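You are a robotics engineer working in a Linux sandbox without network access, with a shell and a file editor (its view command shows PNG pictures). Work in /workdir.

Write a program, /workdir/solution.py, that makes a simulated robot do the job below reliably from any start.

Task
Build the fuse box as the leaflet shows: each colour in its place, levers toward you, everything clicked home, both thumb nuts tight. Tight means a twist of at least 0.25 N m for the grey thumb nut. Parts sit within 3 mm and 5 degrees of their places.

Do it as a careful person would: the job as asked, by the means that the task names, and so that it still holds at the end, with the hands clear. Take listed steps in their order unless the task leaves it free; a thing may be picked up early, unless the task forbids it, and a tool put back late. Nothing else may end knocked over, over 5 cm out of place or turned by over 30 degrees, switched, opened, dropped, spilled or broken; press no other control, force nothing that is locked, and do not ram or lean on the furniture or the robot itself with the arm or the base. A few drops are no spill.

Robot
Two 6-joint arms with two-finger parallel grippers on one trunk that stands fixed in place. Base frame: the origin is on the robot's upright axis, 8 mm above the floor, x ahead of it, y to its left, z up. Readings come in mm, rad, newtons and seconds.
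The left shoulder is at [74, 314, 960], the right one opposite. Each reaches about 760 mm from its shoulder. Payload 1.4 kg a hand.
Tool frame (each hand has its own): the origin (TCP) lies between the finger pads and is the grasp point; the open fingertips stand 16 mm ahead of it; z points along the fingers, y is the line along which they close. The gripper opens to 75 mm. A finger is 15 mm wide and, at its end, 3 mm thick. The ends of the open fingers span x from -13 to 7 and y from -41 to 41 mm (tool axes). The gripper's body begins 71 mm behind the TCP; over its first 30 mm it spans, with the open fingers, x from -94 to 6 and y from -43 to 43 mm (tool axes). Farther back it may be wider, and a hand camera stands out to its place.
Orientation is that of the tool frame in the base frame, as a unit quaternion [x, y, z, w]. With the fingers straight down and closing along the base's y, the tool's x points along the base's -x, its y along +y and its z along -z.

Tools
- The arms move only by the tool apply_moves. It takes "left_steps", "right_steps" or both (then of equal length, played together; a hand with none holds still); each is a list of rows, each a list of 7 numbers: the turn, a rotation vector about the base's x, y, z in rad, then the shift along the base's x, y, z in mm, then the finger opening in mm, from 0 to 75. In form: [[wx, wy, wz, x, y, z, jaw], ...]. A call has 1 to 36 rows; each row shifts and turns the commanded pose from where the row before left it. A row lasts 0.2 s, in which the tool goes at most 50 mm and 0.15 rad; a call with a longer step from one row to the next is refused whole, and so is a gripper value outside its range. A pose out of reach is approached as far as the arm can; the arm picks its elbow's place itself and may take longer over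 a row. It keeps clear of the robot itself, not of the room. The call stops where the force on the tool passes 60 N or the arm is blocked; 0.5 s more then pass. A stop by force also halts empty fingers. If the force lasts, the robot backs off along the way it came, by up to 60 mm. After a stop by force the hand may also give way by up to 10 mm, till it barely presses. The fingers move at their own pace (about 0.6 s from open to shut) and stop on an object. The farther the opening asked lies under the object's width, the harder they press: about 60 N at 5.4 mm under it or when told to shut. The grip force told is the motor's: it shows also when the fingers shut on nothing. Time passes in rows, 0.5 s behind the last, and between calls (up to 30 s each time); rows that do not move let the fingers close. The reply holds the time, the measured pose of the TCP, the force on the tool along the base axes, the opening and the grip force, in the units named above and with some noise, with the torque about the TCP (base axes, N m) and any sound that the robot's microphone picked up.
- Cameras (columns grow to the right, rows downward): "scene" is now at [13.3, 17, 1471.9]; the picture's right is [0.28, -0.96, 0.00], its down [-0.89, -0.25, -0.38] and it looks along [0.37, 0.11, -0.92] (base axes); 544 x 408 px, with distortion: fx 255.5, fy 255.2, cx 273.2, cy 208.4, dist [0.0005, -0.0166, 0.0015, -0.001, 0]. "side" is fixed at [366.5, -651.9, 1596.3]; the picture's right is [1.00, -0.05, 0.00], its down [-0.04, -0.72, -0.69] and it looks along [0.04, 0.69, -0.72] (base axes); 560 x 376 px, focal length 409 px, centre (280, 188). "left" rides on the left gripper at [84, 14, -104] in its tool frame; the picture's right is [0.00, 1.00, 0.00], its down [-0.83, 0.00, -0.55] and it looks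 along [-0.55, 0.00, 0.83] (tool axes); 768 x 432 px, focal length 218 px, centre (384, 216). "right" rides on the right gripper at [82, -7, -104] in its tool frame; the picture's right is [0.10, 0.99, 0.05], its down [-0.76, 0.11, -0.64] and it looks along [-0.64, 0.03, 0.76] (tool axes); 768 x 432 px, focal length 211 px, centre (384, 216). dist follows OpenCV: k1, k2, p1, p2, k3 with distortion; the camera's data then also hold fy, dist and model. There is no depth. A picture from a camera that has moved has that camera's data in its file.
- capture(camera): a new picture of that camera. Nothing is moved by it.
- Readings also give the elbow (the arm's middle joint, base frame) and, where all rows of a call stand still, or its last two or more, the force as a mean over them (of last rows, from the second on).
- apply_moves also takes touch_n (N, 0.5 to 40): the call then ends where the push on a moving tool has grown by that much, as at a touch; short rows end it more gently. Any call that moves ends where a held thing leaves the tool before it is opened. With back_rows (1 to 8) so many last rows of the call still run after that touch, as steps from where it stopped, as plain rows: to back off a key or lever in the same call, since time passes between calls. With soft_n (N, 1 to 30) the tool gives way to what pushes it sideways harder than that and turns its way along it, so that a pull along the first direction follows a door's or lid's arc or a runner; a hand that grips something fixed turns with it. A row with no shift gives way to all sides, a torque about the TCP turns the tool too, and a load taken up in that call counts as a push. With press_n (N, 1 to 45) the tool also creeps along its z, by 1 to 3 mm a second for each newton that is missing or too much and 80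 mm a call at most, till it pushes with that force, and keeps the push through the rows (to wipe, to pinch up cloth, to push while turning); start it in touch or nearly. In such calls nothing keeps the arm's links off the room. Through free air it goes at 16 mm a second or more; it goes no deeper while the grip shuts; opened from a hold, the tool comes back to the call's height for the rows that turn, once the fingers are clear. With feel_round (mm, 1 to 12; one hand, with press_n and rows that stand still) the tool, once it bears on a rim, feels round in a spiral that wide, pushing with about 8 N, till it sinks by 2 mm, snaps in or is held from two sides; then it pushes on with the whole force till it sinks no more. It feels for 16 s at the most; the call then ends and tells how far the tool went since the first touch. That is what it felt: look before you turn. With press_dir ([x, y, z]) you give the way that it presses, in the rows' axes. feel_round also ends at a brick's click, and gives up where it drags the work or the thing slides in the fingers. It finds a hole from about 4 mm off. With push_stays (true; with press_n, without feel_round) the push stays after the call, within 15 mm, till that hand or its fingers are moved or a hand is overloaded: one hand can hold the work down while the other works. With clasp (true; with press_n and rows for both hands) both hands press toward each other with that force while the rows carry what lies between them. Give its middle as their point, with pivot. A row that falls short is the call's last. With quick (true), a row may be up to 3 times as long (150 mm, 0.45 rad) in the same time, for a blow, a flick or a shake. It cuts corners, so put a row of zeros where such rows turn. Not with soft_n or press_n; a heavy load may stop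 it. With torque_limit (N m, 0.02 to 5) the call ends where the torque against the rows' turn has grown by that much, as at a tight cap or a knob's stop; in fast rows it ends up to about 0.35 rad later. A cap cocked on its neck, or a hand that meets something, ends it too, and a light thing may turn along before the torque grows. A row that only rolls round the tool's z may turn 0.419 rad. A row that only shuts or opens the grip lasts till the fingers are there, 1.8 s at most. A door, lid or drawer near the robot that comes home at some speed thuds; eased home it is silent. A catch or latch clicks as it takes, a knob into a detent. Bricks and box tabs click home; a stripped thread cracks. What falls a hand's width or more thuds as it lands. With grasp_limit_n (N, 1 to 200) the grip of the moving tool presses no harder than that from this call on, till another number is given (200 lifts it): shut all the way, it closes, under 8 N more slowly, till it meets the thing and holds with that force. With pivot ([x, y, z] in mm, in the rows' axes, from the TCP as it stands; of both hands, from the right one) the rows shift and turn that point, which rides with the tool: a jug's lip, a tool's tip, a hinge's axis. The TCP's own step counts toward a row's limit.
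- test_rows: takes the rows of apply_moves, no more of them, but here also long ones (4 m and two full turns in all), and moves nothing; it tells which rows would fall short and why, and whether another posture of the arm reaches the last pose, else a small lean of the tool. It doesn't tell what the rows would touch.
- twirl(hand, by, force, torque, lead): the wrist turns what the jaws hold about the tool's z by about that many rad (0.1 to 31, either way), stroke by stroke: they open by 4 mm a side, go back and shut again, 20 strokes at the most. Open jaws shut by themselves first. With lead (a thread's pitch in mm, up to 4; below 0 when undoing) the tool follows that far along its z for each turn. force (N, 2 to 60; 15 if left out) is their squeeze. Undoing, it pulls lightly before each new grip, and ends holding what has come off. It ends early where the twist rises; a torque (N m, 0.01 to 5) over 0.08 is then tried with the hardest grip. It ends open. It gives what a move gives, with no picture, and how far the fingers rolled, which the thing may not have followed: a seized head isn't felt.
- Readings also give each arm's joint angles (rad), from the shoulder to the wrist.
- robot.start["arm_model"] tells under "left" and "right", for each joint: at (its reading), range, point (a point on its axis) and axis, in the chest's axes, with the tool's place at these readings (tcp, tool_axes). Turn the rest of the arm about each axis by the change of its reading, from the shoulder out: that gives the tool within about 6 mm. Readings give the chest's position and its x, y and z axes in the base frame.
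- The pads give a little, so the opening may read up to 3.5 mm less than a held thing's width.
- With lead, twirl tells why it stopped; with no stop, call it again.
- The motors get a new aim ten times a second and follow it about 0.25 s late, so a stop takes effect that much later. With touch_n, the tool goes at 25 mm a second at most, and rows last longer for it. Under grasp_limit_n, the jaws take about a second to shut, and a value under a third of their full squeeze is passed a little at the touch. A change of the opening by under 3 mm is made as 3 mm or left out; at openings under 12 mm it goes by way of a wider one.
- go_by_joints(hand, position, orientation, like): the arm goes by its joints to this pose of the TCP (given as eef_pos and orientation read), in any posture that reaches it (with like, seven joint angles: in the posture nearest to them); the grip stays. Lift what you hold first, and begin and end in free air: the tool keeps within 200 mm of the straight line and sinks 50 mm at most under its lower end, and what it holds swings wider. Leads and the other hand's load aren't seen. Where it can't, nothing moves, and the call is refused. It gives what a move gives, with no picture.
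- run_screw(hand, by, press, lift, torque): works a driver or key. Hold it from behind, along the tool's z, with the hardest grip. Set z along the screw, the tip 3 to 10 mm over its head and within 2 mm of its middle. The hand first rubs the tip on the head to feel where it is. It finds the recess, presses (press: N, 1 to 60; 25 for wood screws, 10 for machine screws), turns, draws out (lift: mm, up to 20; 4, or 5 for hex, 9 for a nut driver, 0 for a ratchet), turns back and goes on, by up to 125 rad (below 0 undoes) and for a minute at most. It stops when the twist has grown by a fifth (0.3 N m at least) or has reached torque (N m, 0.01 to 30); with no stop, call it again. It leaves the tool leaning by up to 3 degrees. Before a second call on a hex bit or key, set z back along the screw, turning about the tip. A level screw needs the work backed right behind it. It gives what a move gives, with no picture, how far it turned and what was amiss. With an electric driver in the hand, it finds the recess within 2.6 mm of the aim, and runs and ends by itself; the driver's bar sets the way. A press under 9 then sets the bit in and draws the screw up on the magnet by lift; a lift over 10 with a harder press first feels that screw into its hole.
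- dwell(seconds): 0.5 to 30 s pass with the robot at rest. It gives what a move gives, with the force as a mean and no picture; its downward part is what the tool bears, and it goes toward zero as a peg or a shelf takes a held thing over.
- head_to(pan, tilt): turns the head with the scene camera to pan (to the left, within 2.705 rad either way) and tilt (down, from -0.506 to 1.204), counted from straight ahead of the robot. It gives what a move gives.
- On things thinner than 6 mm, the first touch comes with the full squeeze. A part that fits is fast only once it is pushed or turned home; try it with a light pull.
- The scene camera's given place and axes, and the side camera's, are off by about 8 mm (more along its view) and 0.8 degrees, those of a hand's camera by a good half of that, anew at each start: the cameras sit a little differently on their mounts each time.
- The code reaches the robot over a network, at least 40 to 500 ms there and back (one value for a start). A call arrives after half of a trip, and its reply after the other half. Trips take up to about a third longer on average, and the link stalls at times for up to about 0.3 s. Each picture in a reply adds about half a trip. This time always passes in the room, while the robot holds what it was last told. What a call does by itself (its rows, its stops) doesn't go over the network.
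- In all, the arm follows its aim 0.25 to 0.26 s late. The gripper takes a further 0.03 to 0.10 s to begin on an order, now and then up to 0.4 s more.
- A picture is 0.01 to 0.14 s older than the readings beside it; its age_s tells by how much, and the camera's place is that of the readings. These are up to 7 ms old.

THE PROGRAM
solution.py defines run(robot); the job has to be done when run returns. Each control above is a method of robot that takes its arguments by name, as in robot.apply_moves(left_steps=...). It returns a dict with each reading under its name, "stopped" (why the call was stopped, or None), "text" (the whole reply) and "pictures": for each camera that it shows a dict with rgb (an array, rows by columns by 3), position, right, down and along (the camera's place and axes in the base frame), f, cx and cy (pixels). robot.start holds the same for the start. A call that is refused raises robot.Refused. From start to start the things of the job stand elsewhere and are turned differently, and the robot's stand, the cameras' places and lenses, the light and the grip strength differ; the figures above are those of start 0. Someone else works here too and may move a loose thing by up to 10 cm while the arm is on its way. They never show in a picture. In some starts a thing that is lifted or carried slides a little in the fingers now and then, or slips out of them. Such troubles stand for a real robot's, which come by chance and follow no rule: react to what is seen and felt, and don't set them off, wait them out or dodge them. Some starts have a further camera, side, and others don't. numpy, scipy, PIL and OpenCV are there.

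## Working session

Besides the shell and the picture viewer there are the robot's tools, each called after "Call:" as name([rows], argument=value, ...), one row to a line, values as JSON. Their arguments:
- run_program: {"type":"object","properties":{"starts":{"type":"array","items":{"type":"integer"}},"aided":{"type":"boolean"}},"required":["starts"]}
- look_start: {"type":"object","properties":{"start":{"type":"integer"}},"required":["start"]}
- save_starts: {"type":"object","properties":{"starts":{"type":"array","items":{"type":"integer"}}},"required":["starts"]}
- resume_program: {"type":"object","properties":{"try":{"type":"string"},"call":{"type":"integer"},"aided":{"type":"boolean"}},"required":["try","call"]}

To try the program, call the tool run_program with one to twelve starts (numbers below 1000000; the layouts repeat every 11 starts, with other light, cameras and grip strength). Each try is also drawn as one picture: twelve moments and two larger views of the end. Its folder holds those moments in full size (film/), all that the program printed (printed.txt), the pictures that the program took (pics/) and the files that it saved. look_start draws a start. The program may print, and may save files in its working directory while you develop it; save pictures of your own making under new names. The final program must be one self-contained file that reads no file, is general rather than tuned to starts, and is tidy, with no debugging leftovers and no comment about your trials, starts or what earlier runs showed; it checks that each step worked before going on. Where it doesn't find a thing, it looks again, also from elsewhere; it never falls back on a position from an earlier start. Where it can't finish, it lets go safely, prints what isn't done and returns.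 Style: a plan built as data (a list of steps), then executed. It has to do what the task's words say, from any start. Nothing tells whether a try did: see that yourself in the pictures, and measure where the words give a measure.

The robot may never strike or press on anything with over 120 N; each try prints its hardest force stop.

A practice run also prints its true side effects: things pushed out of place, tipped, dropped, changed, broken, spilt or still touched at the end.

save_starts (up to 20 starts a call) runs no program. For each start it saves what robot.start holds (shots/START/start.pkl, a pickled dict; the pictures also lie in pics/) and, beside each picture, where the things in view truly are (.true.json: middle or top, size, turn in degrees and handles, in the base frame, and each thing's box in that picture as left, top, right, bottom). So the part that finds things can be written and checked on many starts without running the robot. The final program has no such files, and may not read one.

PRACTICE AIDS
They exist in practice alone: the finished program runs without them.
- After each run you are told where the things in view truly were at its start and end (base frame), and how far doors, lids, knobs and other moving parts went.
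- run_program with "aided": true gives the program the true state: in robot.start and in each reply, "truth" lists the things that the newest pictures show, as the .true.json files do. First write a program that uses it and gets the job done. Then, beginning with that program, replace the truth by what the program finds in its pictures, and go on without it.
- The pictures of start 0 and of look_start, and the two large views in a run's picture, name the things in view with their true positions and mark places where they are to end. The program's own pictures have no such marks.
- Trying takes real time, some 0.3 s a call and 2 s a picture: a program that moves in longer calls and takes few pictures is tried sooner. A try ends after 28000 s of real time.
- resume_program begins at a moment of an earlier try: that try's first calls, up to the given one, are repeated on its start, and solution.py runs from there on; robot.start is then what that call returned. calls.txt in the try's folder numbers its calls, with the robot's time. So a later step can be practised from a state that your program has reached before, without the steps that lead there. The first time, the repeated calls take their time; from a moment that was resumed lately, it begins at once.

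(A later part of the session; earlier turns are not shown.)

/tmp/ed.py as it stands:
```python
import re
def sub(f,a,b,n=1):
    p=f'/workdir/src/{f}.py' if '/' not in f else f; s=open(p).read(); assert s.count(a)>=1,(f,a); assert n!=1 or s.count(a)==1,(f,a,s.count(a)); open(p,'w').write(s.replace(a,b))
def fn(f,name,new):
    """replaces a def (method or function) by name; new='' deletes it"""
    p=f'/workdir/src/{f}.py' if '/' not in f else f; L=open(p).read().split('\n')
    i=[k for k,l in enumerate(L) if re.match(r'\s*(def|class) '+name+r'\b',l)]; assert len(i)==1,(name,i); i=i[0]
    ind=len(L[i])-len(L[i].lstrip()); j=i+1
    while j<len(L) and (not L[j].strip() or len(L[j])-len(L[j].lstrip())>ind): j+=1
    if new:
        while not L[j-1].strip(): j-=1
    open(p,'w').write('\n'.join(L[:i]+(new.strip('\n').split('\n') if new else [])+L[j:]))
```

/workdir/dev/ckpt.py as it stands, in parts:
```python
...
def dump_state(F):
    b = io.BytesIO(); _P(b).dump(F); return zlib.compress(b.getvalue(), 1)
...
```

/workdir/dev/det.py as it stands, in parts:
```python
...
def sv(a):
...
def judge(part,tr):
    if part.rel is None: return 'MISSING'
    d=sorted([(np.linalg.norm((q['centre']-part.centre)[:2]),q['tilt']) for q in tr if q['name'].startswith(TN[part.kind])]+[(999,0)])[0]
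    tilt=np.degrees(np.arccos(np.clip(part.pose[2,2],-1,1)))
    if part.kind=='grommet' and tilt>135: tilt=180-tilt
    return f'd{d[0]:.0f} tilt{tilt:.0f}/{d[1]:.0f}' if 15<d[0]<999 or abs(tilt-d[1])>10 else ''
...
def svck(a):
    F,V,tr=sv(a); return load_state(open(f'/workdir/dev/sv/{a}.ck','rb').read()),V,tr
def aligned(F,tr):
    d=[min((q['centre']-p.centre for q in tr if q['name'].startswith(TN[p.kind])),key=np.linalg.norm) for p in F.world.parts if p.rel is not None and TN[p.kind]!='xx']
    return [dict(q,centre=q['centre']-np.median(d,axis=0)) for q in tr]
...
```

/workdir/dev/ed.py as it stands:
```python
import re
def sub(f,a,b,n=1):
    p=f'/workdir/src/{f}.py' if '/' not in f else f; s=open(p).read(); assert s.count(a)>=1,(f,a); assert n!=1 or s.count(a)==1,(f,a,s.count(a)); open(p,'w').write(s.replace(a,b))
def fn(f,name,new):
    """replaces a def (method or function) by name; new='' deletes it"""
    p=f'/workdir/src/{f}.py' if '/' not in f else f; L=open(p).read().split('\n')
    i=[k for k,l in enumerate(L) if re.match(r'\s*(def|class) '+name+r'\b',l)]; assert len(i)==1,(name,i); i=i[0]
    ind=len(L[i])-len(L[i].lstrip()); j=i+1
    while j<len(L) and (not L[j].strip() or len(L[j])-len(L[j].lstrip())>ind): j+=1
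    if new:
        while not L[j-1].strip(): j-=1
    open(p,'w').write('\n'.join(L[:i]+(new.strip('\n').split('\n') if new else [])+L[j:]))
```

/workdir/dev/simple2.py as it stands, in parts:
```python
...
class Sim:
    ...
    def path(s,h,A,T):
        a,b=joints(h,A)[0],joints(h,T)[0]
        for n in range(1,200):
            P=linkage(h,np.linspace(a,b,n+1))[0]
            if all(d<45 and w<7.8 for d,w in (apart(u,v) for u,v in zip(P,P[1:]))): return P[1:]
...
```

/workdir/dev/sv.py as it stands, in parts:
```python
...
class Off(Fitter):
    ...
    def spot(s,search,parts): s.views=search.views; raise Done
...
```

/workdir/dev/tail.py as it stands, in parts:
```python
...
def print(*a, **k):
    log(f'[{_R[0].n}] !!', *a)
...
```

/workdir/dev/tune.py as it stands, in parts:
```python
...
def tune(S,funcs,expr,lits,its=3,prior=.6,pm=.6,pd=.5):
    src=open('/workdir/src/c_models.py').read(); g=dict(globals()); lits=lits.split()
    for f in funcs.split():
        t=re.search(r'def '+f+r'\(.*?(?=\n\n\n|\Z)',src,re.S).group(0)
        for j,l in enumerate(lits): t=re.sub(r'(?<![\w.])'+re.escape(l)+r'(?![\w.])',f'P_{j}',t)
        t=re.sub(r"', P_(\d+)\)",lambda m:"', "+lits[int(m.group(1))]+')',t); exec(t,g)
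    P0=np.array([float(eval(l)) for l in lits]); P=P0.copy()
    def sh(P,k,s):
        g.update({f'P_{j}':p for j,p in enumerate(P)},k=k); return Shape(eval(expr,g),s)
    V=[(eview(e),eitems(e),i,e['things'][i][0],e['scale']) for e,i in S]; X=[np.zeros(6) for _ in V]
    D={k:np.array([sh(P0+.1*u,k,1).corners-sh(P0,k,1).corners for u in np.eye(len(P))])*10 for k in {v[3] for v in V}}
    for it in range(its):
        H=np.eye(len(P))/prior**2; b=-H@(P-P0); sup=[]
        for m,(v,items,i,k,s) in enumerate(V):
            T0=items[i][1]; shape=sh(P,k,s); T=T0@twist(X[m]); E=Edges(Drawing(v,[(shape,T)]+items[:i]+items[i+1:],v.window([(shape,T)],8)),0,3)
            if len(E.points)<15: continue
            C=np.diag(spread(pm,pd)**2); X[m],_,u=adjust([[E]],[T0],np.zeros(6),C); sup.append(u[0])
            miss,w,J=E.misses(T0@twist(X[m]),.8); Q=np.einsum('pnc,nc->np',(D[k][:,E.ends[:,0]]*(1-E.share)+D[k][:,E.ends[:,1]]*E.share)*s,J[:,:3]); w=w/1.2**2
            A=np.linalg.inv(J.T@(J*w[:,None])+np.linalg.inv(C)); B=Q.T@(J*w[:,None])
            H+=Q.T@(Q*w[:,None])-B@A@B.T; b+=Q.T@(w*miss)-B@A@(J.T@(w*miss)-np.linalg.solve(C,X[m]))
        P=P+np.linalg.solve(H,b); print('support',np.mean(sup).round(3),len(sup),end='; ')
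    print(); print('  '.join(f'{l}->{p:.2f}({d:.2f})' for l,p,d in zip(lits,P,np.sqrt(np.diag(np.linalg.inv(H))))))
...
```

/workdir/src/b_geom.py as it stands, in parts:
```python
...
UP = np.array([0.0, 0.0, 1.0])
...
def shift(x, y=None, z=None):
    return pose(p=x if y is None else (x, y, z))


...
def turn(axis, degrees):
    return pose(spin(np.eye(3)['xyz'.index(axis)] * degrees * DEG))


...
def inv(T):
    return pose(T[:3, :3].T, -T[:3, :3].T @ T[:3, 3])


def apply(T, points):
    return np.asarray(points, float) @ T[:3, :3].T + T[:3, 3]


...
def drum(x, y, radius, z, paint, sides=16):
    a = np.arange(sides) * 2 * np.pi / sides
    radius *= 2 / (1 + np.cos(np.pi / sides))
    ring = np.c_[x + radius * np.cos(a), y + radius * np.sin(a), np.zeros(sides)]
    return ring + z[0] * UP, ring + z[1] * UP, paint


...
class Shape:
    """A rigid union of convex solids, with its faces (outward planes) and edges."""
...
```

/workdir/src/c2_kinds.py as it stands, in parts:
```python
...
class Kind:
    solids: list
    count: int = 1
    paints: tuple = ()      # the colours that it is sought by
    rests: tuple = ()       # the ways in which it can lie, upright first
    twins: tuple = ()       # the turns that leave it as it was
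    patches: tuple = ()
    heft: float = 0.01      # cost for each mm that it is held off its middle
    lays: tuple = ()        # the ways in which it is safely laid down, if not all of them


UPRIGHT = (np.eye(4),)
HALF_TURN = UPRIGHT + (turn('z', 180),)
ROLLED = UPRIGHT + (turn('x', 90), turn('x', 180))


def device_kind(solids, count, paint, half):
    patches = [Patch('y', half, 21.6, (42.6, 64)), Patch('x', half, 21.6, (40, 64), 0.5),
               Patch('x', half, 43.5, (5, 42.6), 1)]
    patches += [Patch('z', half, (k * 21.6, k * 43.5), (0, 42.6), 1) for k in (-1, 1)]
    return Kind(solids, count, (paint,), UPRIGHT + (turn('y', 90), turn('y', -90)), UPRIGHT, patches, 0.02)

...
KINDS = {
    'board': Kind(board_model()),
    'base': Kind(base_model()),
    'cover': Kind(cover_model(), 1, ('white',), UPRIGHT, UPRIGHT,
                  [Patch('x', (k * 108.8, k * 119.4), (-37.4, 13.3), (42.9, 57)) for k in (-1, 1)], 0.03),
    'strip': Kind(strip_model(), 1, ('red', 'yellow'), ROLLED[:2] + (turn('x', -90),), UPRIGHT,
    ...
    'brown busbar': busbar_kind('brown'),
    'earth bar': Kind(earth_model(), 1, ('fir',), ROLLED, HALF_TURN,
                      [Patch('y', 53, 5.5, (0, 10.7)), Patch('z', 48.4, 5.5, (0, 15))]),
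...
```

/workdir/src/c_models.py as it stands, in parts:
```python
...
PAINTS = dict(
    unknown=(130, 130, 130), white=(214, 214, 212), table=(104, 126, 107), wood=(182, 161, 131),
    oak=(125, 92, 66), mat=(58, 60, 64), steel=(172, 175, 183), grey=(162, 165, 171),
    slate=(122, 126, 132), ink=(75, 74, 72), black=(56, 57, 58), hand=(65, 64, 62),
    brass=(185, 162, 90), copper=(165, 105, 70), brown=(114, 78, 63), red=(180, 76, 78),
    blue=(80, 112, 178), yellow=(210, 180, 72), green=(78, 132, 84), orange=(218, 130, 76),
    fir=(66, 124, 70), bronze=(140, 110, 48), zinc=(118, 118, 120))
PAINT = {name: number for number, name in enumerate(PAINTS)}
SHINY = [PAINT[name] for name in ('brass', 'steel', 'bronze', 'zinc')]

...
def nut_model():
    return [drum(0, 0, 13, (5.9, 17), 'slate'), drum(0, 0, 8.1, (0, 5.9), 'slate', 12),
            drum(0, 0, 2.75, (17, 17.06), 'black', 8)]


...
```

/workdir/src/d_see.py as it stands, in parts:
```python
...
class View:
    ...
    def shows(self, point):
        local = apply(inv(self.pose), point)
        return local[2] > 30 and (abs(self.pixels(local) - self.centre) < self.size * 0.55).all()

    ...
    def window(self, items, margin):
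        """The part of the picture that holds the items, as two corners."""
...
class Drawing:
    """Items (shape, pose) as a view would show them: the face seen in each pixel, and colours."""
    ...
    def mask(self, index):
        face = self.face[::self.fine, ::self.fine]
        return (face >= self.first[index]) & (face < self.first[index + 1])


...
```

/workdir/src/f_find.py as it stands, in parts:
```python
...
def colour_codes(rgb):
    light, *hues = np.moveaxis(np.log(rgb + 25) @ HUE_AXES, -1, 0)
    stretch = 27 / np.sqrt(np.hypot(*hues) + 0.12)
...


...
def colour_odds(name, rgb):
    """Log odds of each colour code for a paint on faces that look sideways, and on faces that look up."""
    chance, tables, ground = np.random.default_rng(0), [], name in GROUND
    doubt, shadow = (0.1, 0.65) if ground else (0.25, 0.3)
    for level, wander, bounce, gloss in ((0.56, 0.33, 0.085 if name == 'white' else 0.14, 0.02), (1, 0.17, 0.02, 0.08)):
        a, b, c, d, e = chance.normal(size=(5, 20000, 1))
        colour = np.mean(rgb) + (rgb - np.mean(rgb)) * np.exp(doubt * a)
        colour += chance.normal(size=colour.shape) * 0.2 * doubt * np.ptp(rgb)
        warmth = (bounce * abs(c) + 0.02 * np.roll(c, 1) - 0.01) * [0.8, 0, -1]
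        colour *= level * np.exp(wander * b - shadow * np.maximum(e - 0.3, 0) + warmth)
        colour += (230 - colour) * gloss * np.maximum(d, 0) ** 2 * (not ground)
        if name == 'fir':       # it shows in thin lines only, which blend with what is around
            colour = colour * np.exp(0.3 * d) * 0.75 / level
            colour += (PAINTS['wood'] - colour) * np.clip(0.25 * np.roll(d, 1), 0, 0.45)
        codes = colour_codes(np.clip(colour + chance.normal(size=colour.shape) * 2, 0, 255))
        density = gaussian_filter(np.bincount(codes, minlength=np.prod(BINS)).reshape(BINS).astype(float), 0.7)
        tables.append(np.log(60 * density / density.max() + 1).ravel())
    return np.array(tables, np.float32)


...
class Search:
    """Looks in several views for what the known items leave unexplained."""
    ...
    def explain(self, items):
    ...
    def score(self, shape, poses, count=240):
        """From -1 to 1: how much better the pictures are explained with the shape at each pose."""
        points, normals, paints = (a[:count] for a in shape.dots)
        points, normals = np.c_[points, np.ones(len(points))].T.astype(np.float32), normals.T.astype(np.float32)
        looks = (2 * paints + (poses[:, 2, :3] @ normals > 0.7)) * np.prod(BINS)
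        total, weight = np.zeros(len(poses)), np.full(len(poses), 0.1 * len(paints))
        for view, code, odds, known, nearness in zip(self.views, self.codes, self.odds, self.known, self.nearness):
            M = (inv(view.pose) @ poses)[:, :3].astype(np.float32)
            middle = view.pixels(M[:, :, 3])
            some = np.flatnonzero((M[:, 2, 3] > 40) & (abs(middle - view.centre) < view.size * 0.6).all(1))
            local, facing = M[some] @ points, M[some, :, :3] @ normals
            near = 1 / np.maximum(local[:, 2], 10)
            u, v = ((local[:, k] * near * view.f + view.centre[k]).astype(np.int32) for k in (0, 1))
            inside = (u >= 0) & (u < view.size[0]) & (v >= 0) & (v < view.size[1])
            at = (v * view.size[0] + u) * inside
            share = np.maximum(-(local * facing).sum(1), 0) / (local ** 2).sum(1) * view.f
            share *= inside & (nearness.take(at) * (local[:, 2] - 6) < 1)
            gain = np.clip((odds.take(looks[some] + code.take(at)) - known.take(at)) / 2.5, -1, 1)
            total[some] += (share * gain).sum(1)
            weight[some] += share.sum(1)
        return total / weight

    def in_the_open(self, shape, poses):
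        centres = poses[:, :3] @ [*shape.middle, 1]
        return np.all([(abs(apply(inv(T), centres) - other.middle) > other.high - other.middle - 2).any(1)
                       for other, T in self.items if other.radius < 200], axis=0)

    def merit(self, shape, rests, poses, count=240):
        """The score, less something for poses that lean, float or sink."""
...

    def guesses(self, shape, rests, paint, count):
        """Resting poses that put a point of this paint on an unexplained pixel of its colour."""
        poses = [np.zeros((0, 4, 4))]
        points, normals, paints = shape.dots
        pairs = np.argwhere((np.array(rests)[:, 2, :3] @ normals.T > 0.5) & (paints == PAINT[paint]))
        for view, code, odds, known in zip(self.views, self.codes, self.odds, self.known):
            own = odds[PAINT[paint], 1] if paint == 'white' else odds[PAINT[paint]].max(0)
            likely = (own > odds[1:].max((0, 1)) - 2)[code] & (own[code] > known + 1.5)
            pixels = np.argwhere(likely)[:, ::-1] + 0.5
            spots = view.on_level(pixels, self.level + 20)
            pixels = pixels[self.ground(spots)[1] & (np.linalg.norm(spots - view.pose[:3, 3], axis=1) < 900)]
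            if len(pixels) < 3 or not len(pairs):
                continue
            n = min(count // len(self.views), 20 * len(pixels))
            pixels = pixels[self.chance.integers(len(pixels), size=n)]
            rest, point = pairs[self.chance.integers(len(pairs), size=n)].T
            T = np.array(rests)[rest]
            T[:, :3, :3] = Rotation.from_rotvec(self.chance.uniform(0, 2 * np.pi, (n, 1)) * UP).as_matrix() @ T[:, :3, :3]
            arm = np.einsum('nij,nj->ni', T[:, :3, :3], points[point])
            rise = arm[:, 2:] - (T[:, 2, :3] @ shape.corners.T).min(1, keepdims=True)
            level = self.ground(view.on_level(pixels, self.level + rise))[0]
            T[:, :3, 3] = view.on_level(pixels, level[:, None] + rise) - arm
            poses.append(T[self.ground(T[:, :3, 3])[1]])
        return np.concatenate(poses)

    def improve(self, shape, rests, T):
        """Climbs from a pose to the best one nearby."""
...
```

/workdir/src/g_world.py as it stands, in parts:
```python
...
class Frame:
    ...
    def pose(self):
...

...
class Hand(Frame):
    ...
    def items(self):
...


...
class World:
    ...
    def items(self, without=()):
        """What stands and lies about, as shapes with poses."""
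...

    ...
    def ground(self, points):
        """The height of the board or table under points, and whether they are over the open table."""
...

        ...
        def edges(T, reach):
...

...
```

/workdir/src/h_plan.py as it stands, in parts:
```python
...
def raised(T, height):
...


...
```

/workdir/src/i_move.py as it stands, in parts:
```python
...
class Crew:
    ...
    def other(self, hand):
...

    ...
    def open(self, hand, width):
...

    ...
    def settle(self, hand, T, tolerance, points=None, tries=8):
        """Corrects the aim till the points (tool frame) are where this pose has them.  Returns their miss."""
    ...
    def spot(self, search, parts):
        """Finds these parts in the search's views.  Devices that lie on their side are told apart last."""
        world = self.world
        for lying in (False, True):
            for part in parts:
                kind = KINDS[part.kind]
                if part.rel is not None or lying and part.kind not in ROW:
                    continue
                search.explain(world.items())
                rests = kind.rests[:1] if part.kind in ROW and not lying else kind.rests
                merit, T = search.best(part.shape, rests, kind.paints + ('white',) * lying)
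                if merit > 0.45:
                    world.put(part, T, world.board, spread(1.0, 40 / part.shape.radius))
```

View /workdir/v/a.png

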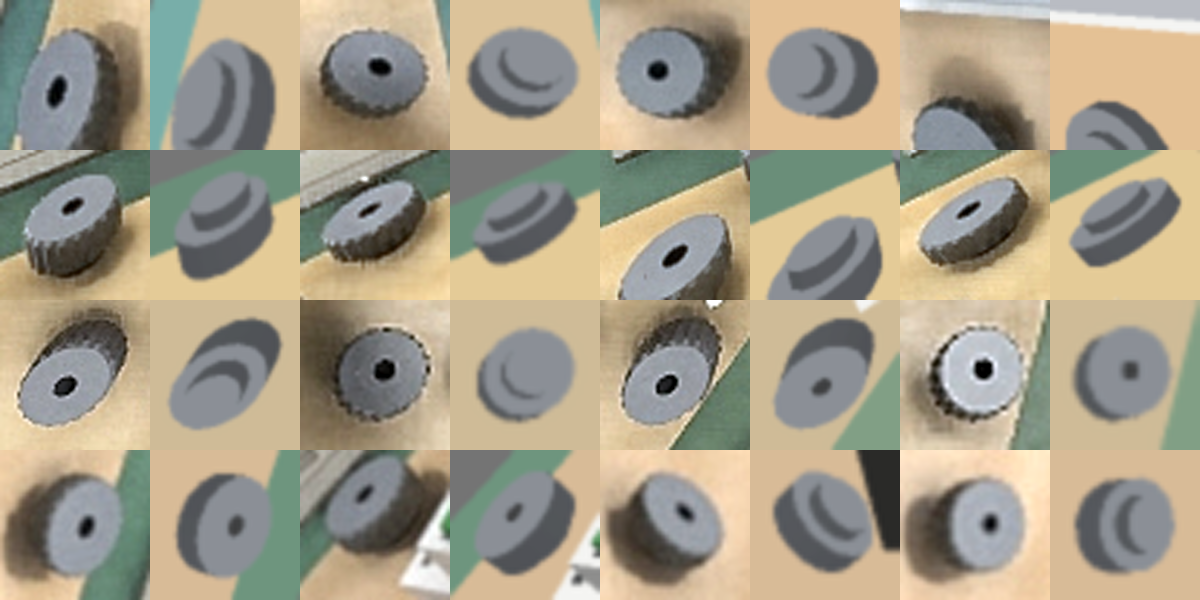

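```bash
cd /workdir && python3 - <<'E'
import sys; sys.path.insert(0,'dev')
from ed import *
sub('c_models',"drum(0, 0, 2.75, (17, 17.06), 'black', 8)]","drum(0, 0, 2.75, (-0.06, 17.06), 'hole', 8)]")
sub('c_models',"zinc=(118, 118, 120))","zinc=(118, 118, 120), hole=(22, 22, 22))")
sub('c_models',"SHINY = [PAINT[name] for name in ('brass', 'steel', 'bronze', 'zinc')]","FICKLE = [PAINT[name] for name in ('brass', 'steel', 'zinc', 'hole')]      # their colours tell nothing")
sub('b_geom','SHINY','FICKLE')
sub('c2_kinds',"""if not all of them
""","""if not all of them

    @cached_property
    def look_alikes(self):
        \"\"\"The turns about its middle that change it, but leave it in about the same space.\"\"\"
        shape, found = Shape(self.solids), [np.eye(4)]
        size = shape.high - shape.low
        for R in Rotation.create_group('O').as_matrix():
            known = any(np.allclose((T @ twin)[:3, :3], R, atol=1e-6) for T in found for twin in self.twins)
            if not known and abs(abs(R @ size) - size).max() < 14:
                found.append(shift(shape.middle) @ pose(R) @ shift(-shape.middle))
        return found[1:]
""")
E
cat >> dev/det.py <<'E'
def alike(a,kinds):
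    F,V,tr=svck(a); W=F.world; tr=aligned(F,tr); S=Search(V,W); out=[]
    for p in W.parts:
        if p.kind not in kinds or p.rel is None: continue
        S.explain(W.items([p])); K=KINDS[p.kind]; r=[]
        for A in [np.eye(4)]+K.look_alikes:
            T=p.pose@A
            if max(T[2,:3]@R[2,:3]*k for R in K.rests for k in (1,)for tw in K.twins for R in [R@tw])<.8: continue
            T=raised(T,apply(p.pose,p.shape.corners)[:,2].min()-apply(T,p.shape.corners)[:,2].min())
            T,u=S.settle(p.shape,T); r.append(f"{np.degrees(np.arccos(T[2,2])):.0f}:{S.merit(p.shape,K.rests,T[None])[0]:.2f}/{u:.2f}")
        out.append(f"{p.kind[:9]} {judge(p,tr)} "+' '.join(r))
    print(a,' | '.join(out).replace('0.','.'),flush=True)
E
./q "
print({k:len(K.look_alikes) for k,K in KINDS.items() if K.rests})
pmap(lambda a:alike(a,('nut','earth bar','switch','blue busbar','brown busbar','grommet')),['13_2','11_4','9_5','13_6','12_7','14_8','11_9','9_10'])"
```

```text
{'cover': 3, 'strip': 7, 'blue': 3, 'red': 3, 'yellow': 3, 'green': 3, 'orange': 3, 'blue busbar': 3, 'brown busbar': 3, 'earth bar': 3, 'grommet': 1, 'switch': 3, 'nut': 5}
13_2 blue busb  94:.26/.34 88:-.07/.24 179:-.27/.10 1:-.06/.24 | brown bus  3:.38/.39 178:-.62/.28 89:-.65/.19 91:-.64/.19 | grommet  0:.32/.41 92:.14/.32 | grommet d16 tilt0/0 1:.37/.38 98:.20/.30 | switch  91:.34/.42 88:.13/.14 88:.07/.14 91:.24/.36 | nut d999 tilt176/0 176:.50/.30 3:.53/.47 | nut d999 tilt177/0 178:.55/.24 2:.57/.37
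11_4 blue busb  0:.37/.50 179:-.38/.28 90:-.50/.02 91:-.63/.16 | brown bus  2:.48/.52 178:-.33/.35 92:-.52/.21 84:-.52/.21 | earth bar  0:.18/.31 178:-.20/.33 88:-.20/.10 88:-.30/.13 | grommet  2:.51/.52 99:.16/.31 | grommet  1:.42/.40 87:.23/.34 | switch  90:.48/.53 89:.05/.18 89:.07/.20 90:.30/.42 | nut  3:.69/.44 176:.44/.26 | nut  2:.54/.50 171:.44/.25
9_5 blue busb  98:.11/.24 82:-.11/.19 176:-.02/.08 4:-1.08/.15 | brown bus d22 tilt93/90 98:.22/.26 81:-.36/.28 178:.07/.13 1:-.32/.15 | earth bar  1:.19/.20 179:-.16/.22 90:-.44/.07 91:-.11/.14 | grommet d17 tilt3/0 3:.36/.36 94:.07/.24 | switch  90:.26/.43 90:.07/.12 90:.02/.13 90:.17/.34 | nut d999 tilt175/0 176:.43/.22 3:.46/.44 | nut d999 tilt174/0 175:.37/.21 3:.43/.41
13_6 blue busb  2:.22/.29 178:-.46/.16 90:-.55/.10 88:-.67/.09 | brown bus  2:.12/.32 179:-.10/.18 92:-.28/.17 86:-.59/.17 | earth bar  1:.09/.20 179:-.28/.21 89:-.20/.08 89:-.38/.08 | grommet  4:.52/.48 91:.28/.32 | grommet  1:.49/.44 92:.30/.28 | switch  92:.24/.36 88:.00/.11 88:-.08/.10 92:.08/.28 | nut d999 tilt177/0 175:.46/.21 3:.45/.31 | nut  9:.42/.29 167:.39/.19
12_7 blue busb  89:.23/.31 92:.07/.27 177:.02/.11 1:-.00/.13 | brown bus  2:.53/.52 179:-.25/.34 89:-.37/.19 88:-.53/.18 | earth bar d11 tilt178/90 177:.27/.32 2:.03/.10 90:.16/.23 91:.00/.10 | grommet  1:.47/.57 76:.14/.34 | grommet d19 tilt2/0 3:.33/.59 80:.08/.43 | switch  86:.38/.16 92:.09/.10 93:.15/.13 86:.19/.15 | nut  3:.58/.51 177:.40/.32 | nut  2:.56/.53 172:.37/.29
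14_8 blue busb d16 tilt1/0 1:.18/.38 179:-.56/.23 91:-.65/.12 90:-.44/.09 | brown bus  3:.48/.52 177:.15/.37 94:-.48/.24 87:-.65/.21 | earth bar d8 tilt179/90 179:.19/.22 2:-.08/.05 88:-.17/.07 91:.31/.18 | grommet  23:.47/.43 90:.30/.25 | grommet  1:.55/.40 111:.22/.29 | switch  89:.41/.42 92:.19/.13 91:.18/.14 89:.25/.33 | nut  3:.56/.36 150:.26/.20 | nut d999 tilt175/0 176:.40/.29 3:.54/.53
11_9 blue busb  89:.34/.31 90:.07/.16 179:.01/.09 2:-.10/.11 | brown bus  87:.43/.48 91:.04/.36 171:-.08/.25 7:-.24/.28 | earth bar  2:.14/.29 177:-.17/.31 89:-.18/.12 85:-.34/.15 | grommet  1:.44/.63 112:.16/.32 | grommet  2:.44/.53 72:.12/.41 | switch  90:.48/.48 88:-.02/.14 89:-.03/.14 90:.51/.46 | nut  1:.59/.48 179:.43/.30 | nut  3:.59/.43 173:.54/.26
9_10 blue busb  1:.42/.49 179:-.14/.25 88:.16/.18 91:-.54/.01 | brown bus  7:.43/.50 166:-.11/.25 95:-.32/.17 87:-.14/.21 | grommet  21:.51/.58 97:.43/.41 | grommet  1:.38/.54 92:.05/.31 | switch  90:.46/.46 90:.05/.14 90:.08/.15 89:.41/.44 | nut  1:.54/.44 177:.60/.23 | nut  3:.51/.53 180:.44/.26
```

```bash
cd /workdir && python3 - <<'E'
import sys; sys.path.insert(0,'dev')
from ed import *
sub('f_find','''    def in_the_open(self, shape, poses):''','''    def evidence(self, shape, T):
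        """How many pixels are explained better with the shape at this pose, less those explained worse."""
        total = 0.0
        for view, code, odds, known in zip(self.views, self.codes, self.odds, self.known):
            if view.shows(apply(T, shape.middle)):
                (u0, v0), (u1, v1) = window = view.window([(shape, T)], 1)
                drawing = Drawing(view, [(shape, T)] + self.items + view.own, window, fine=1)
                paint = drawing.paint[drawing.face]
                gain = odds[paint, (drawing.rise > 0.7).astype(int)[drawing.face], code[v0:v1, u0:u1]] - known[v0:v1, u0:u1]
                total += np.clip(gain / 2.5, -1, 1)[drawing.mask(0) & ~np.isin(paint, FICKLE)].sum()
        return total

    def in_the_open(self, shape, poses):''')
E
sed -i 's#/{u:.2f}")#/{u:.2f}/{S.evidence(p.shape,T):.0f}")#' dev/det.py
./q "
pmap(lambda a:alike(a,('nut','earth bar','switch','blue busbar')),['13_2','11_4','9_5','13_6','12_7','14_8','11_9','9_10'])
ims=[]
for a in ('11_9','9_10','12_7'):
    F,V,tr=svck(a); ims+=closeups(F,V,[p for p in F.world.parts if p.kind=='switch'][0],n=4,size=170)
sheet(ims,8,'a')
logs=alllogs([11,13]); S=sightings(logs,['earth bar'],330,.2,80); paints(S)"
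```

```text
13_2 blue busb  94:.26/.34/6748 88:-.07/.24/5278 179:-.27/.10/2193 1:-.06/.24/3119 | switch  91:.34/.42/11860 88:.13/.14/6038 88:.07/.14/5871 91:.24/.36/10868 | nut d999 tilt176/0 176:.50/.30/2161 3:.53/.47/2532 | nut d999 tilt177/0 178:.55/.24/1824 2:.57/.37/2034
11_4 blue busb  0:.37/.50/7381 179:-.38/.28/5803 90:-.50/.02/-4395 91:-.63/.16/2763 | earth bar  0:.18/.31/3142 178:-.20/.33/-34 88:-.20/.10/-2192 88:-.30/.13/-2112 | switch  90:.48/.53/8055 89:.05/.18/3102 89:.07/.20/3688 90:.30/.42/7612 | nut  3:.69/.44/2299 176:.44/.26/1995 | nut  2:.54/.50/779 171:.44/.25/534
9_5 blue busb  98:.11/.24/5996 82:-.11/.19/5845 176:-.02/.08/2387 4:-1.08/.15/-3365 | earth bar  1:.19/.20/2092 179:-.16/.22/16 90:-.44/.07/-1696 91:-.11/.14/-222 | switch  90:.26/.43/8730 90:.07/.12/2225 90:.02/.13/2504 90:.17/.34/8091 | nut d999 tilt175/0 176:.43/.22/1617 3:.46/.44/1898 | nut d999 tilt174/0 175:.37/.21/2096 3:.43/.41/2625
13_6 blue busb  2:.22/.29/5428 178:-.46/.16/4101 90:-.55/.10/1602 88:-.67/.09/980 | earth bar  1:.09/.20/1347 179:-.28/.21/-527 89:-.20/.08/-1348 89:-.38/.08/-2048 | switch  92:.24/.36/7554 88:.00/.11/2201 88:-.08/.10/2420 92:.08/.28/7120 | nut d999 tilt177/0 175:.46/.21/1363 3:.45/.31/1513 | nut  9:.42/.29/1297 167:.39/.19/1160
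12_7 blue busb  89:.23/.31/3683 92:.07/.27/3653 177:.02/.11/1943 1:-.00/.13/2631 | earth bar d11 tilt178/90 177:.27/.32/3689 2:.03/.10/1106 90:.16/.23/3528 91:.00/.10/2111 | switch  86:.38/.16/6871 92:.09/.10/5230 93:.15/.13/5617 86:.19/.15/6662 | nut  3:.58/.51/1840 177:.40/.32/1641 | nut  2:.56/.53/1009 172:.37/.29/829
14_8 blue busb d16 tilt1/0 1:.18/.38/3651 179:-.56/.23/2597 91:-.65/.12/634 90:-.44/.09/431 | earth bar d8 tilt179/90 179:.19/.22/2974 2:-.08/.05/-491 88:-.17/.07/-1231 91:.31/.18/5155 | switch  89:.41/.42/15742 92:.19/.13/5099 91:.18/.14/5608 89:.25/.33/14708 | nut  3:.56/.36/1722 150:.26/.20/1308 | nut d999 tilt175/0 176:.40/.29/1053 3:.54/.53/1209
11_9 blue busb  89:.34/.31/3315 90:.07/.16/2502 179:.01/.09/1743 2:-.10/.11/813 | earth bar  2:.14/.29/4303 177:-.17/.31/940 89:-.18/.12/-3000 85:-.34/.15/-1345 | switch  90:.48/.48/12086 88:-.02/.14/6380 89:-.03/.14/6339 90:.51/.46/12051 | nut  1:.59/.48/1463 179:.43/.30/1302 | nut  3:.59/.43/1587 173:.54/.26/1382
9_10 blue busb  1:.42/.49/8665 179:-.14/.25/6998 88:.16/.18/4659 91:-.54/.01/-5137 | switch  90:.46/.46/10224 90:.05/.14/5439 90:.08/.15/5831 89:.41/.44/9888 | nut  1:.54/.44/2412 177:.60/.23/2106 | nut  3:.51/.53/2292 180:.44/.26/1938
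('bronze', 'side') 39 [70, 63, 17] [34.0, 68.0] model [81, 64, 28]
('bronze', 'up') 38 [132, 105, 59] [66.0, 196.0] model [140, 110, 48]
('fir', 'side') 47 [35, 54, 33] [33.0, 50.0] model [38, 72, 41]
('fir', 'up') 40 [59, 118, 71] [55.0, 114.0] model [66, 124, 70]
('zinc', 'side') 26 [90, 87, 69] [71.0, 94.0] model [68, 68, 70]
('zinc', 'up') 158 [183, 186, 189] [84.0, 280.0] model [118, 118, 120]
```

View /workdir/v/a.png

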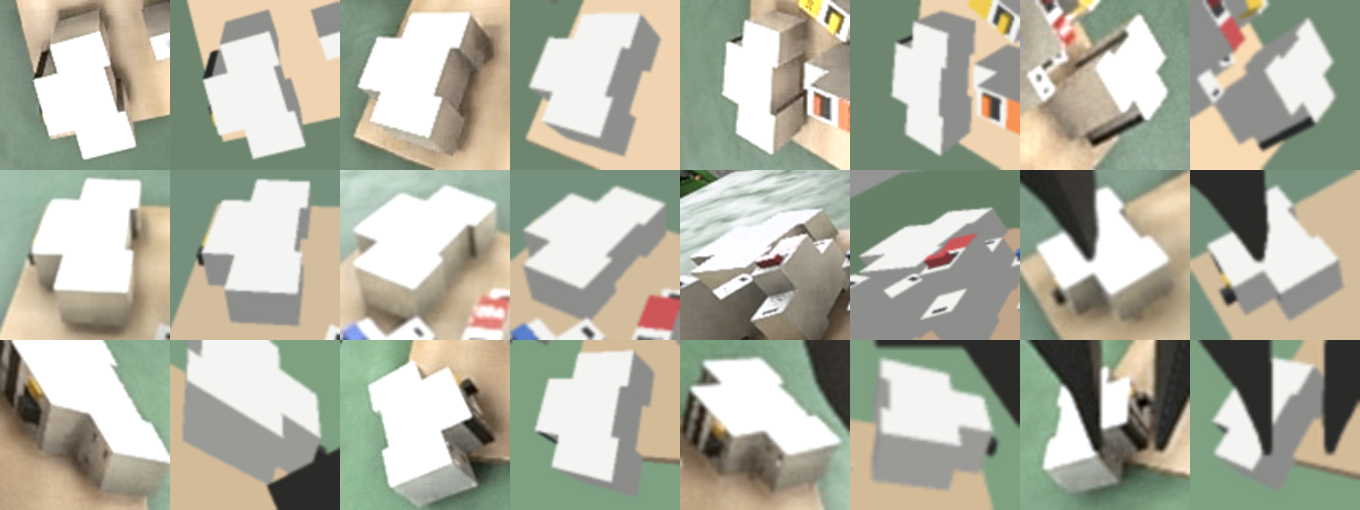

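```bash
cd /workdir && python3 - <<'E'
import sys; sys.path.insert(0,'dev')
from ed import *
fn('f_find','best','''
    def best(self, shape, rests, poses, count=8):
        """The best pose near any of these, with its merit by colours and by edges."""
        poses = poses[self.in_the_open(shape, poses)]
        poses = poses[np.argsort(-self.score(shape, poses, 50))[:500]]
        poses = poses[np.argsort(-self.score(shape, poses))]
        found, tried = [], np.zeros(len(poses))
        while len(poses) and len(found) < 2 * count:
            found.append(self.improve(shape, rests, poses[0]))
            away = np.linalg.norm((poses - poses[0])[:, :3] @ [*shape.middle, 1], axis=1)
            alike = (poses[:, :3, :3] * poses[0, :3, :3]).sum((1, 2)) > 2.5
            tried += away < 50
            keep = ((away > 0.4 * shape.radius) | ~alike) & (tried < 5 + count * (away.max() < 50))
            poses, tried = poses[keep], tried[keep]
        found = np.reshape(found, (-1, 4, 4))
        scores = self.merit(shape, rests, found) - 2 * ~self.in_the_open(shape, found)
        best = [self.settle(shape, found[i]) for i in np.argsort(-scores)[:count] if scores[i] > -0.05]
        best = [(self.merit(shape, rests, T[None])[0] + 2 * support, T) for T, support in best if support > 0.1]
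        return max(best, key=lambda pair: pair[0], default=(0, None))

    def find(self, part, rests, paints):
        """Where a part lies, if it is in sight.  Where it seems to be, all ways of lying are tried."""
        shape = part.shape
        merit, T = self.best(shape, rests, np.concatenate([self.guesses(shape, rests, paint, 6000) for paint in paints]))
        if 0.2 < merit < 1:
            x, y, _ = centre = apply(T, shape.middle)
            poses = np.array([turn('z', a) @ rest @ shift(-shape.middle) for rest in rests for a in range(0, 360, 5)])
            poses[:, 2, 3] += self.ground(centre)[0] - (poses[:, 2, :3] @ shape.corners.T + poses[:, 2, 3:]).min(1)
            poses = np.concatenate([shift(x + a, y + b, 0) @ poses for a in range(-8, 9, 4) for b in range(-8, 9, 4)])
            merit, T = max((merit, T), self.best(shape, rests, poses), key=lambda pair: pair[0])
        return self.make_out(part, T) if merit > 0.45 else None

    def make_out(self, part, T, held=False):
        """This pose, or one that looks much like it and agrees better with the pictures."""
        shape, kind = part.shape, KINDS[part.kind]
        ups = np.array([(rest @ twin)[2, :3] for rest in kind.rests for twin in kind.twins])
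        others = [T @ A for A in kind.look_alikes]
        if not held:
            others = [shift((apply(T, shape.corners).min(0) - apply(U, shape.corners).min(0)) * UP) @ U
                      for U in others if (ups @ U[2, :3]).max() > 0.8]

        def worth(U, support):
            return max(self.evidence(shape, U), 0) * (support + 0.3) * (1 if held or U[2, 2] > -0.7 else 0.6)

        found = [(1.02 * worth(*self.settle(shape, T)), T)]
        found += [(worth(U, support), U) for U, support in (self.settle(shape, U) for U in others)]
        return max(found, key=lambda pair: pair[0])[1]
''')
sub('f_find',"@ normals.T > 0.5) & (paints == PAINT[paint]))","@ normals.T > (0.5 if paint == 'white' else -0.5)) & (paints == PAINT[paint]))")
sub('f_find',"""        codes = colour_codes(""","""        if name == 'bronze':
            colour *= np.exp(0.4 * d)
        codes = colour_codes(""")
sub('c2_kinds',"('fir',)","('fir', 'bronze')")
sub('i_move',"""                merit, T = search.best(part.shape, rests, kind.paints + ('white',) * lying)
                if merit > 0.45:""","""                T = search.find(part, rests, kind.paints + ('white',) * lying)
                if T is not None:""")
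E
cat >> dev/det.py <<'E'
def detect(a):
    F,V,tr=sv(a); t=time.time(); S=Search(V,F.world); F.spot(S,F.world.parts); tr=aligned(F,tr); t=time.time()-t; low=[]
    for p in F.world.parts:
        if p.rel is not None:
            S.explain(F.world.items([p])); T,u=S.settle(p.shape,p.pose,(2,)); m=S.merit(p.shape,KINDS[p.kind].rests,T[None])[0]
            if m+2*u<.65: low.append(f'{p.kind} {m:.2f}/{u:.2f}')
    print(a,f'{t:.0f}s',[(p.kind,judge(p,tr)) for p in F.world.parts if judge(p,tr)],low,flush=True)
    open(f'/workdir/dev/sv/{a}.ck','wb').write(dump_state(F))
E
time ./q "pmap(detect,svs())"
```

```text
14_2 49s [('grommet', 'd17 tilt4/0')] ['earth bar 0.15/0.24']
13_2 50s [('blue busbar', 'd19 tilt90/90'), ('grommet', 'd16 tilt0/0')] ['earth bar 0.12/0.22']
9_4 44s [('grommet', 'd16 tilt1/0')] []
10_4 47s [] []
11_4 49s [] []
12_4 48s [('earth bar', 'd239 tilt88/0'), ('grommet', 'd15 tilt0/0')] []
9_5 48s [('brown busbar', 'd22 tilt92/90'), ('grommet', 'MISSING'), ('grommet', 'd17 tilt3/0')] ['earth bar 0.23/0.20']
13_6 56s [] ['earth bar 0.06/0.20']
9_7 45s [('grommet', 'd20 tilt3/0'), ('switch', 'd24 tilt89/90')] []
12_7 50s [('grommet', 'd19 tilt3/0'), ('switch', 'd25 tilt90/90')] []
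13_8 51s [] []
14_8 48s [('strip', 'MISSING')] []
9_9 46s [('strip', 'MISSING'), ('brown busbar', 'd18 tilt90/90'), ('earth bar', 'MISSING')] []
11_9 51s [('brown busbar', 'd18 tilt88/90')] []
9_10 45s [('earth bar', 'MISSING')] []
real	7m16.376s
user	13m47.913s
sys	0m3.650s
```

```bash
cd /workdir && ./q "
ims=[]
for a,b in (('12_4','11_4'),('9_9','11_9'),('9_10',None)):
    F,V,tr=svck(a); W=F.world; tr=aligned(F,tr); p=[p for p in W.parts if p.kind=='earth bar'][0]; K=KINDS[p.kind]
    S=Search(V,W); S.explain(W.items([p]))
    if p.rel is not None: ims+=closeups(F,V,p,n=3,size=200); print('ghost',S.merit(p.shape,K.rests,p.pose[None]),S.settle(p.shape,p.pose)[1])
    t=[t for t in tr if 'earth' in t['name']][0]; T=shift(*t['centre'][:2],W.ground(t['centre'])[0])@turn('z',t['yaw']); T=S.improve(p.shape,K.rests,T); T,u=S.settle(p.shape,T,(8,5,3,2)); print(a,'true',S.merit(p.shape,K.rests,T[None]),S.score(p.shape,T[None],50),u)
    ims+=closeups(F,V,p,T,n=3,size=200)
    for paint in K.paints:
        G=S.guesses(p.shape,K.rests,paint,6000); d=np.linalg.norm(G[:,:3,3]-T[:3,3],axis=1); s=S.score(p.shape,G); print(paint,len(G),(d<60).sum(),((d<15)&(abs(G[:,:3,0]@T[:3,0])>.995)).sum(),np.sort(s)[-6:].round(2),np.sort(s[d<30])[-4:].round(2))
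sheet(ims,6,'a')
"
```

```text
ghost [0.141] 0.4726598079827117
12_4 true [0.216] [0.236] 0.3356380505332315
fir 5975 998 9 [0. 0. 0. 0. 0. 0.] [-0.19 -0.15 -0.14 -0.01]
bronze 5964 995 3 [0.   0.   0.   0.01 0.02 0.02] [-0.14 -0.13 -0.1  -0.09]
9_9 true [0.062] [0.151] 0.27589506042663275
fir 5794 525 3 [0.   0.   0.   0.   0.   0.07] [-0.25 -0.25 -0.22 -0.13]
bronze 5989 428 2 [0.   0.   0.   0.   0.01 0.01] [-0.35 -0.31 -0.25 -0.17]
9_10 true [0.02] [0.147] 0.21384031555482105
fir 5511 927 4 [0.   0.   0.   0.   0.   0.01] [-0.29 -0.16 -0.11 -0.08]
bronze 5959 1115 7 [0.   0.   0.   0.   0.   0.01] [-0.15 -0.15 -0.13 -0.09]
```

View /workdir/v/a.png

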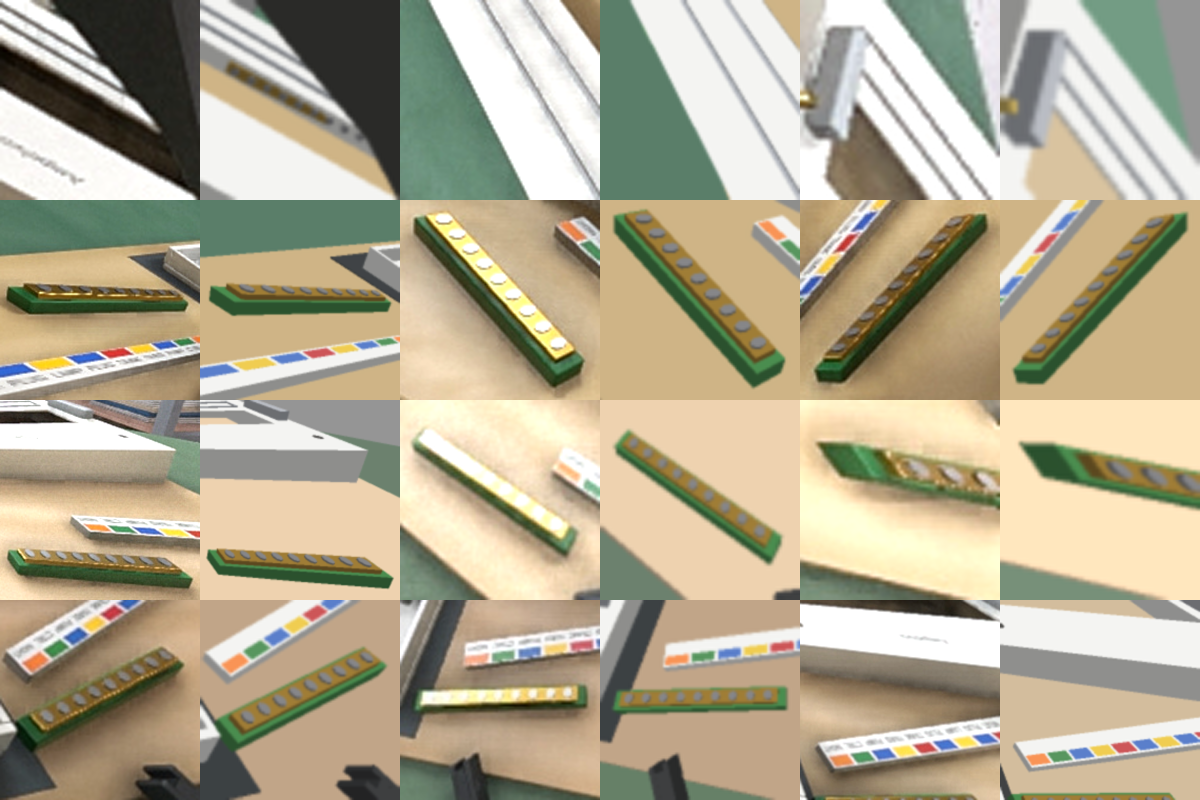

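```bash
cd /workdir && python3 - <<'E'
import sys; sys.path.insert(0,'dev')
from ed import *
sub('f_find',"""        if name == 'bronze':
            colour *= np.exp(0.4 * d)
""","")
sub('c2_kinds',"('fir', 'bronze')","('fir',)")
sub('c_models',"('brass', 'steel', 'zinc', 'hole')","('brass', 'steel', 'bronze', 'zinc', 'hole')")
sub('f_find',"total, weight = np.zeros(len(poses)), np.full(len(poses), 0.1 * len(paints))","total, weight = np.outer([-0.08, 0.1], np.full(len(poses), len(paints)))")
sub('f_find',"""                total += np.clip(gain / 2.5, -1, 1)[drawing.mask(0) & ~np.isin(paint, FICKLE)].sum()""",
"""                gain = np.where(np.isin(paint, FICKLE), np.maximum(2.5 - known[v0:v1, u0:u1], 0), gain)
                total += np.clip(gain / 2.5, -1, 1)[drawing.mask(0)].sum()""")
sub('f_find',"(abs(apply(inv(T), centres) - other.middle) > other.high - other.middle - 2).any(1)\n                       for other, T in self.items if other.radius < 200]","(abs(apply(inv(T), centres + up * UP) - other.middle) > other.high - other.middle - 2).any(1)\n                       for other, T in self.items if other.radius < 200 for up in (0, 20)]")
sub('f_find',"for T, support in best if support > 0.1]","for T, support in best\n                if support > 0.1 and self.in_the_open(shape, T[None])[0]]")
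E
./q "
for a in ('12_4','9_9','9_10','13_6','13_2'):
    F,V,tr=svck(a); W=F.world; tr=aligned(F,tr); p=[p for p in W.parts if p.kind=='earth bar'][0]; K=KINDS[p.kind]
    S=Search(V,W); S.explain(W.items([p]))
    t=[t for t in tr if 'earth' in t['name']][0]; T=shift(*t['centre'][:2],W.ground(t['centre'])[0])@turn('z',t['yaw']); T=S.improve(p.shape,K.rests,T); T,u=S.settle(p.shape,T,(8,5,3,2)); print(a,'true',S.merit(p.shape,K.rests,T[None]),S.score(p.shape,T[None]),u, fmt(inv(W.board.pose)@T))
    for paint in K.paints:
        G=S.guesses(p.shape,K.rests,paint,6000); d=np.linalg.norm(G[:,:3,3]-T[:3,3],axis=1); s=S.score(p.shape,G); print(paint,len(G),(d<60).sum(),((d<15)&(abs(G[:,:3,0]@T[:3,0])>.995)).sum(),np.sort(s)[-6:].round(2),np.sort(s[d<30])[-4:].round(2))
    o=[]
    for view, code, odds, known in zip(S.views, S.codes, S.odds, S.known):
        dr=Drawing(view,[(p.shape,T)]+S.items+view.own,fine=1); m=dr.mask(0)&(dr.paint[dr.face]==PAINT['fir'])
        if m.sum()>150:
            for up in (0,1):
                k=m&((dr.rise>.7)[dr.face]==up)
                if k.sum()>50: o.append(f\"{'su'[up]}{np.median(view.rgb[k],axis=0).astype(int).tolist()} {odds[PAINT['fir'],up][code[k]].mean():.1f}/{known[k].mean():.1f}\")
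    print(' '.join(o).replace(', ',','))
"
```

```text
12_4 true [0.009] [0.009] 0.33513648734400087 [214.4, -59.3, -1.9] [-0.1, -0.1, 165.2]
fir 5979 1013 10 [-0.34 -0.33 -0.32 -0.3  -0.3  -0.3 ] [-0.32 -0.3  -0.3  -0.3 ]
s[39,49,25] 1.5/0.9 u[58,79,46] 1.9/0.7 s[47,62,32] 2.4/0.7 u[92,96,60] 0.9/1.2 s[56,55,26] 0.6/1.2 u[47,67,32] 0.7/1.0 s[32,47,20] 1.4/0.8 u[45,70,36] 1.3/0.7 s[45,58,30] 1.8/1.0 u[40,87,46] 2.3/0.7 s[34,57,26] 2.6/0.8 u[62,91,51] 2.0/0.7 s[61,75,44] 1.8/0.9 u[70,94,58] 2.2/0.8 s[46,55,29] 1.8/0.7 u[69,92,68] 2.2/0.8 s[51,57,31] 1.4/0.7 u[64,72,35] 0.5/0.7
9_9 true [-0.11] [-0.109] 0.27530946445359256 [236.9, -65.7, -2.7] [1.3, 1.2, -179.1]
fir 5791 527 1 [-0.33 -0.31 -0.29 -0.27 -0.21 -0.21] [-0.49 -0.44 -0.37 -0.33]
u[121,110,65] 0.3/0.7 s[69,95,56] 3.1/0.7 u[78,114,69] 1.6/0.7 s[59,86,48] 2.7/0.7 u[126,126,84] 0.4/0.8 s[46,65,36] 3.2/0.7 u[52,76,43] 2.2/0.7 s[97,95,70] 1.6/1.4 u[70,85,55] 1.3/1.0
9_10 true [-0.227] [-0.215] 0.21455690016813977 [193.2, -66.6, -3.7] [0.8, 0.3, 10.6]
fir 5498 909 6 [-0.43 -0.42 -0.41 -0.41 -0.4  -0.39] [-0.41 -0.41 -0.4  -0.39]
u[113,108,82] 0.8/1.1 s[50,54,29] 0.9/0.7 u[39,58,29] 1.0/0.7 s[64,62,39] 0.7/0.8 u[51,64,38] 0.8/0.7 s[47,54,21] 1.1/0.8 u[92,98,59] 0.6/0.8
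13_6 true [-0.119] [-0.08] 0.20008219089305765 [195.3, -71.1, -3.9] [-0.0, -1.1, 20.9]
fir 5935 1257 9 [-0.28 -0.27 -0.27 -0.22 -0.21 -0.16] [-0.27 -0.22 -0.21 -0.16]
s[72,98,57] 2.6/0.8 u[91,104,66] 0.9/1.0 s[113,105,78] 0.8/2.3 u[82,84,57] 0.4/1.1 u[160,140,95] 0.9/0.7 s[16,35,17] 1.9/0.7 u[57,77,46] 2.0/0.7 s[40,59,34] 2.7/0.8 u[73,84,55] 1.5/0.7 s[43,49,29] 1.6/0.7 u[54,62,34] 0.9/0.7 s[38,49,26] 1.7/0.9 u[47,59,31] 1.1/0.7 s[53,54,36] 1.3/0.7 u[73,91,57] 0.9/0.7
13_2 true [-0.112] [-0.112] 0.22000111524712118 [227.7, -85.8, -2.4] [-0.5, 0.0, 171.4]
fir 5978 870 10 [-0.31 -0.29 -0.29 -0.29 -0.28 -0.25] [-0.29 -0.29 -0.28 -0.25]
s[35,50,21] 1.8/0.7 u[76,70,29] 0.3/1.1 s[126,105,77] 0.4/1.9 u[42,52,26] 0.5/1.0 s[49,81,41] 2.8/0.7 u[60,111,60] 1.8/0.7 s[81,105,61] 2.6/0.8 u[107,118,67] 0.8/1.2 s[39,49,24] 1.5/0.8 u[62,90,61] 2.9/0.7 u[115,118,69] 0.4/1.0
```

```bash
cd /workdir && python3 - <<'E'
import sys; sys.path.insert(0,'dev')
from ed import *
sub('f_find',"np.outer([-0.08, 0.1]","np.outer([-0.03, 0.1]")
sub('f_find',"""            colour = colour * np.exp(0.3 * d) * 0.75 / level
            colour += (PAINTS['wood'] - colour) * np.clip(0.25 * np.roll(d, 1), 0, 0.45)
""","""            colour += (colour[:, 1:2] * [1.25, 1, 0.45] - colour) * np.clip(0.15 + 0.25 * np.roll(d, 2), 0, 0.6)
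            colour *= np.exp(0.3 * d) * 0.65 / np.sqrt(level)
            colour += (PAINTS['wood'] - colour) * np.clip(0.2 * np.roll(d, 1), 0, 0.4)
""")
sub('f_find',"""        poses = poses[np.argsort(-self.score(shape, poses, 50))[:500]]
        poses = poses[np.argsort(-self.score(shape, poses))]
""","""        for dots, kept in ((16, 5000), (60, 500), (240, 500)):
            poses = poses[np.argsort(-self.score(shape, poses, dots))[:kept]]
""")
sub('f_find',"paint, 6000)","paint, 30000)")
sub('f_find',"20 * len(pixels))","50 * len(pixels))")
E
time ./q "pmap(detect,svs())"
```

```text
13_2 53s [('grommet', 'd16 tilt0/0')] ['earth bar 0.19/0.22']
14_2 53s [('grommet', 'd17 tilt4/0')] []
9_4 45s [('grommet', 'd16 tilt1/0')] []
10_4 50s [] []
11_4 53s [] []
12_4 51s [] []
9_5 45s [('grommet', 'd17 tilt3/0'), ('grommet', 'MISSING')] []
13_6 56s [] []
9_7 41s [('cover', 'd15 tilt0/0'), ('earth bar', 'd16 tilt87/90'), ('grommet', 'd16 tilt1/0'), ('grommet', 'd21 tilt3/0')] []
12_7 47s [('grommet', 'd19 tilt2/0')] []
13_8 50s [] ['earth bar 0.10/0.18']
14_8 50s [] ['earth bar 0.15/0.17']
9_9 49s [('brown busbar', 'd16 tilt90/90')] []
11_9 50s [] []
9_10 42s [] ['earth bar 0.21/0.22']
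real	7m13.232s
user	13m52.009s
sys	0m5.127s
```

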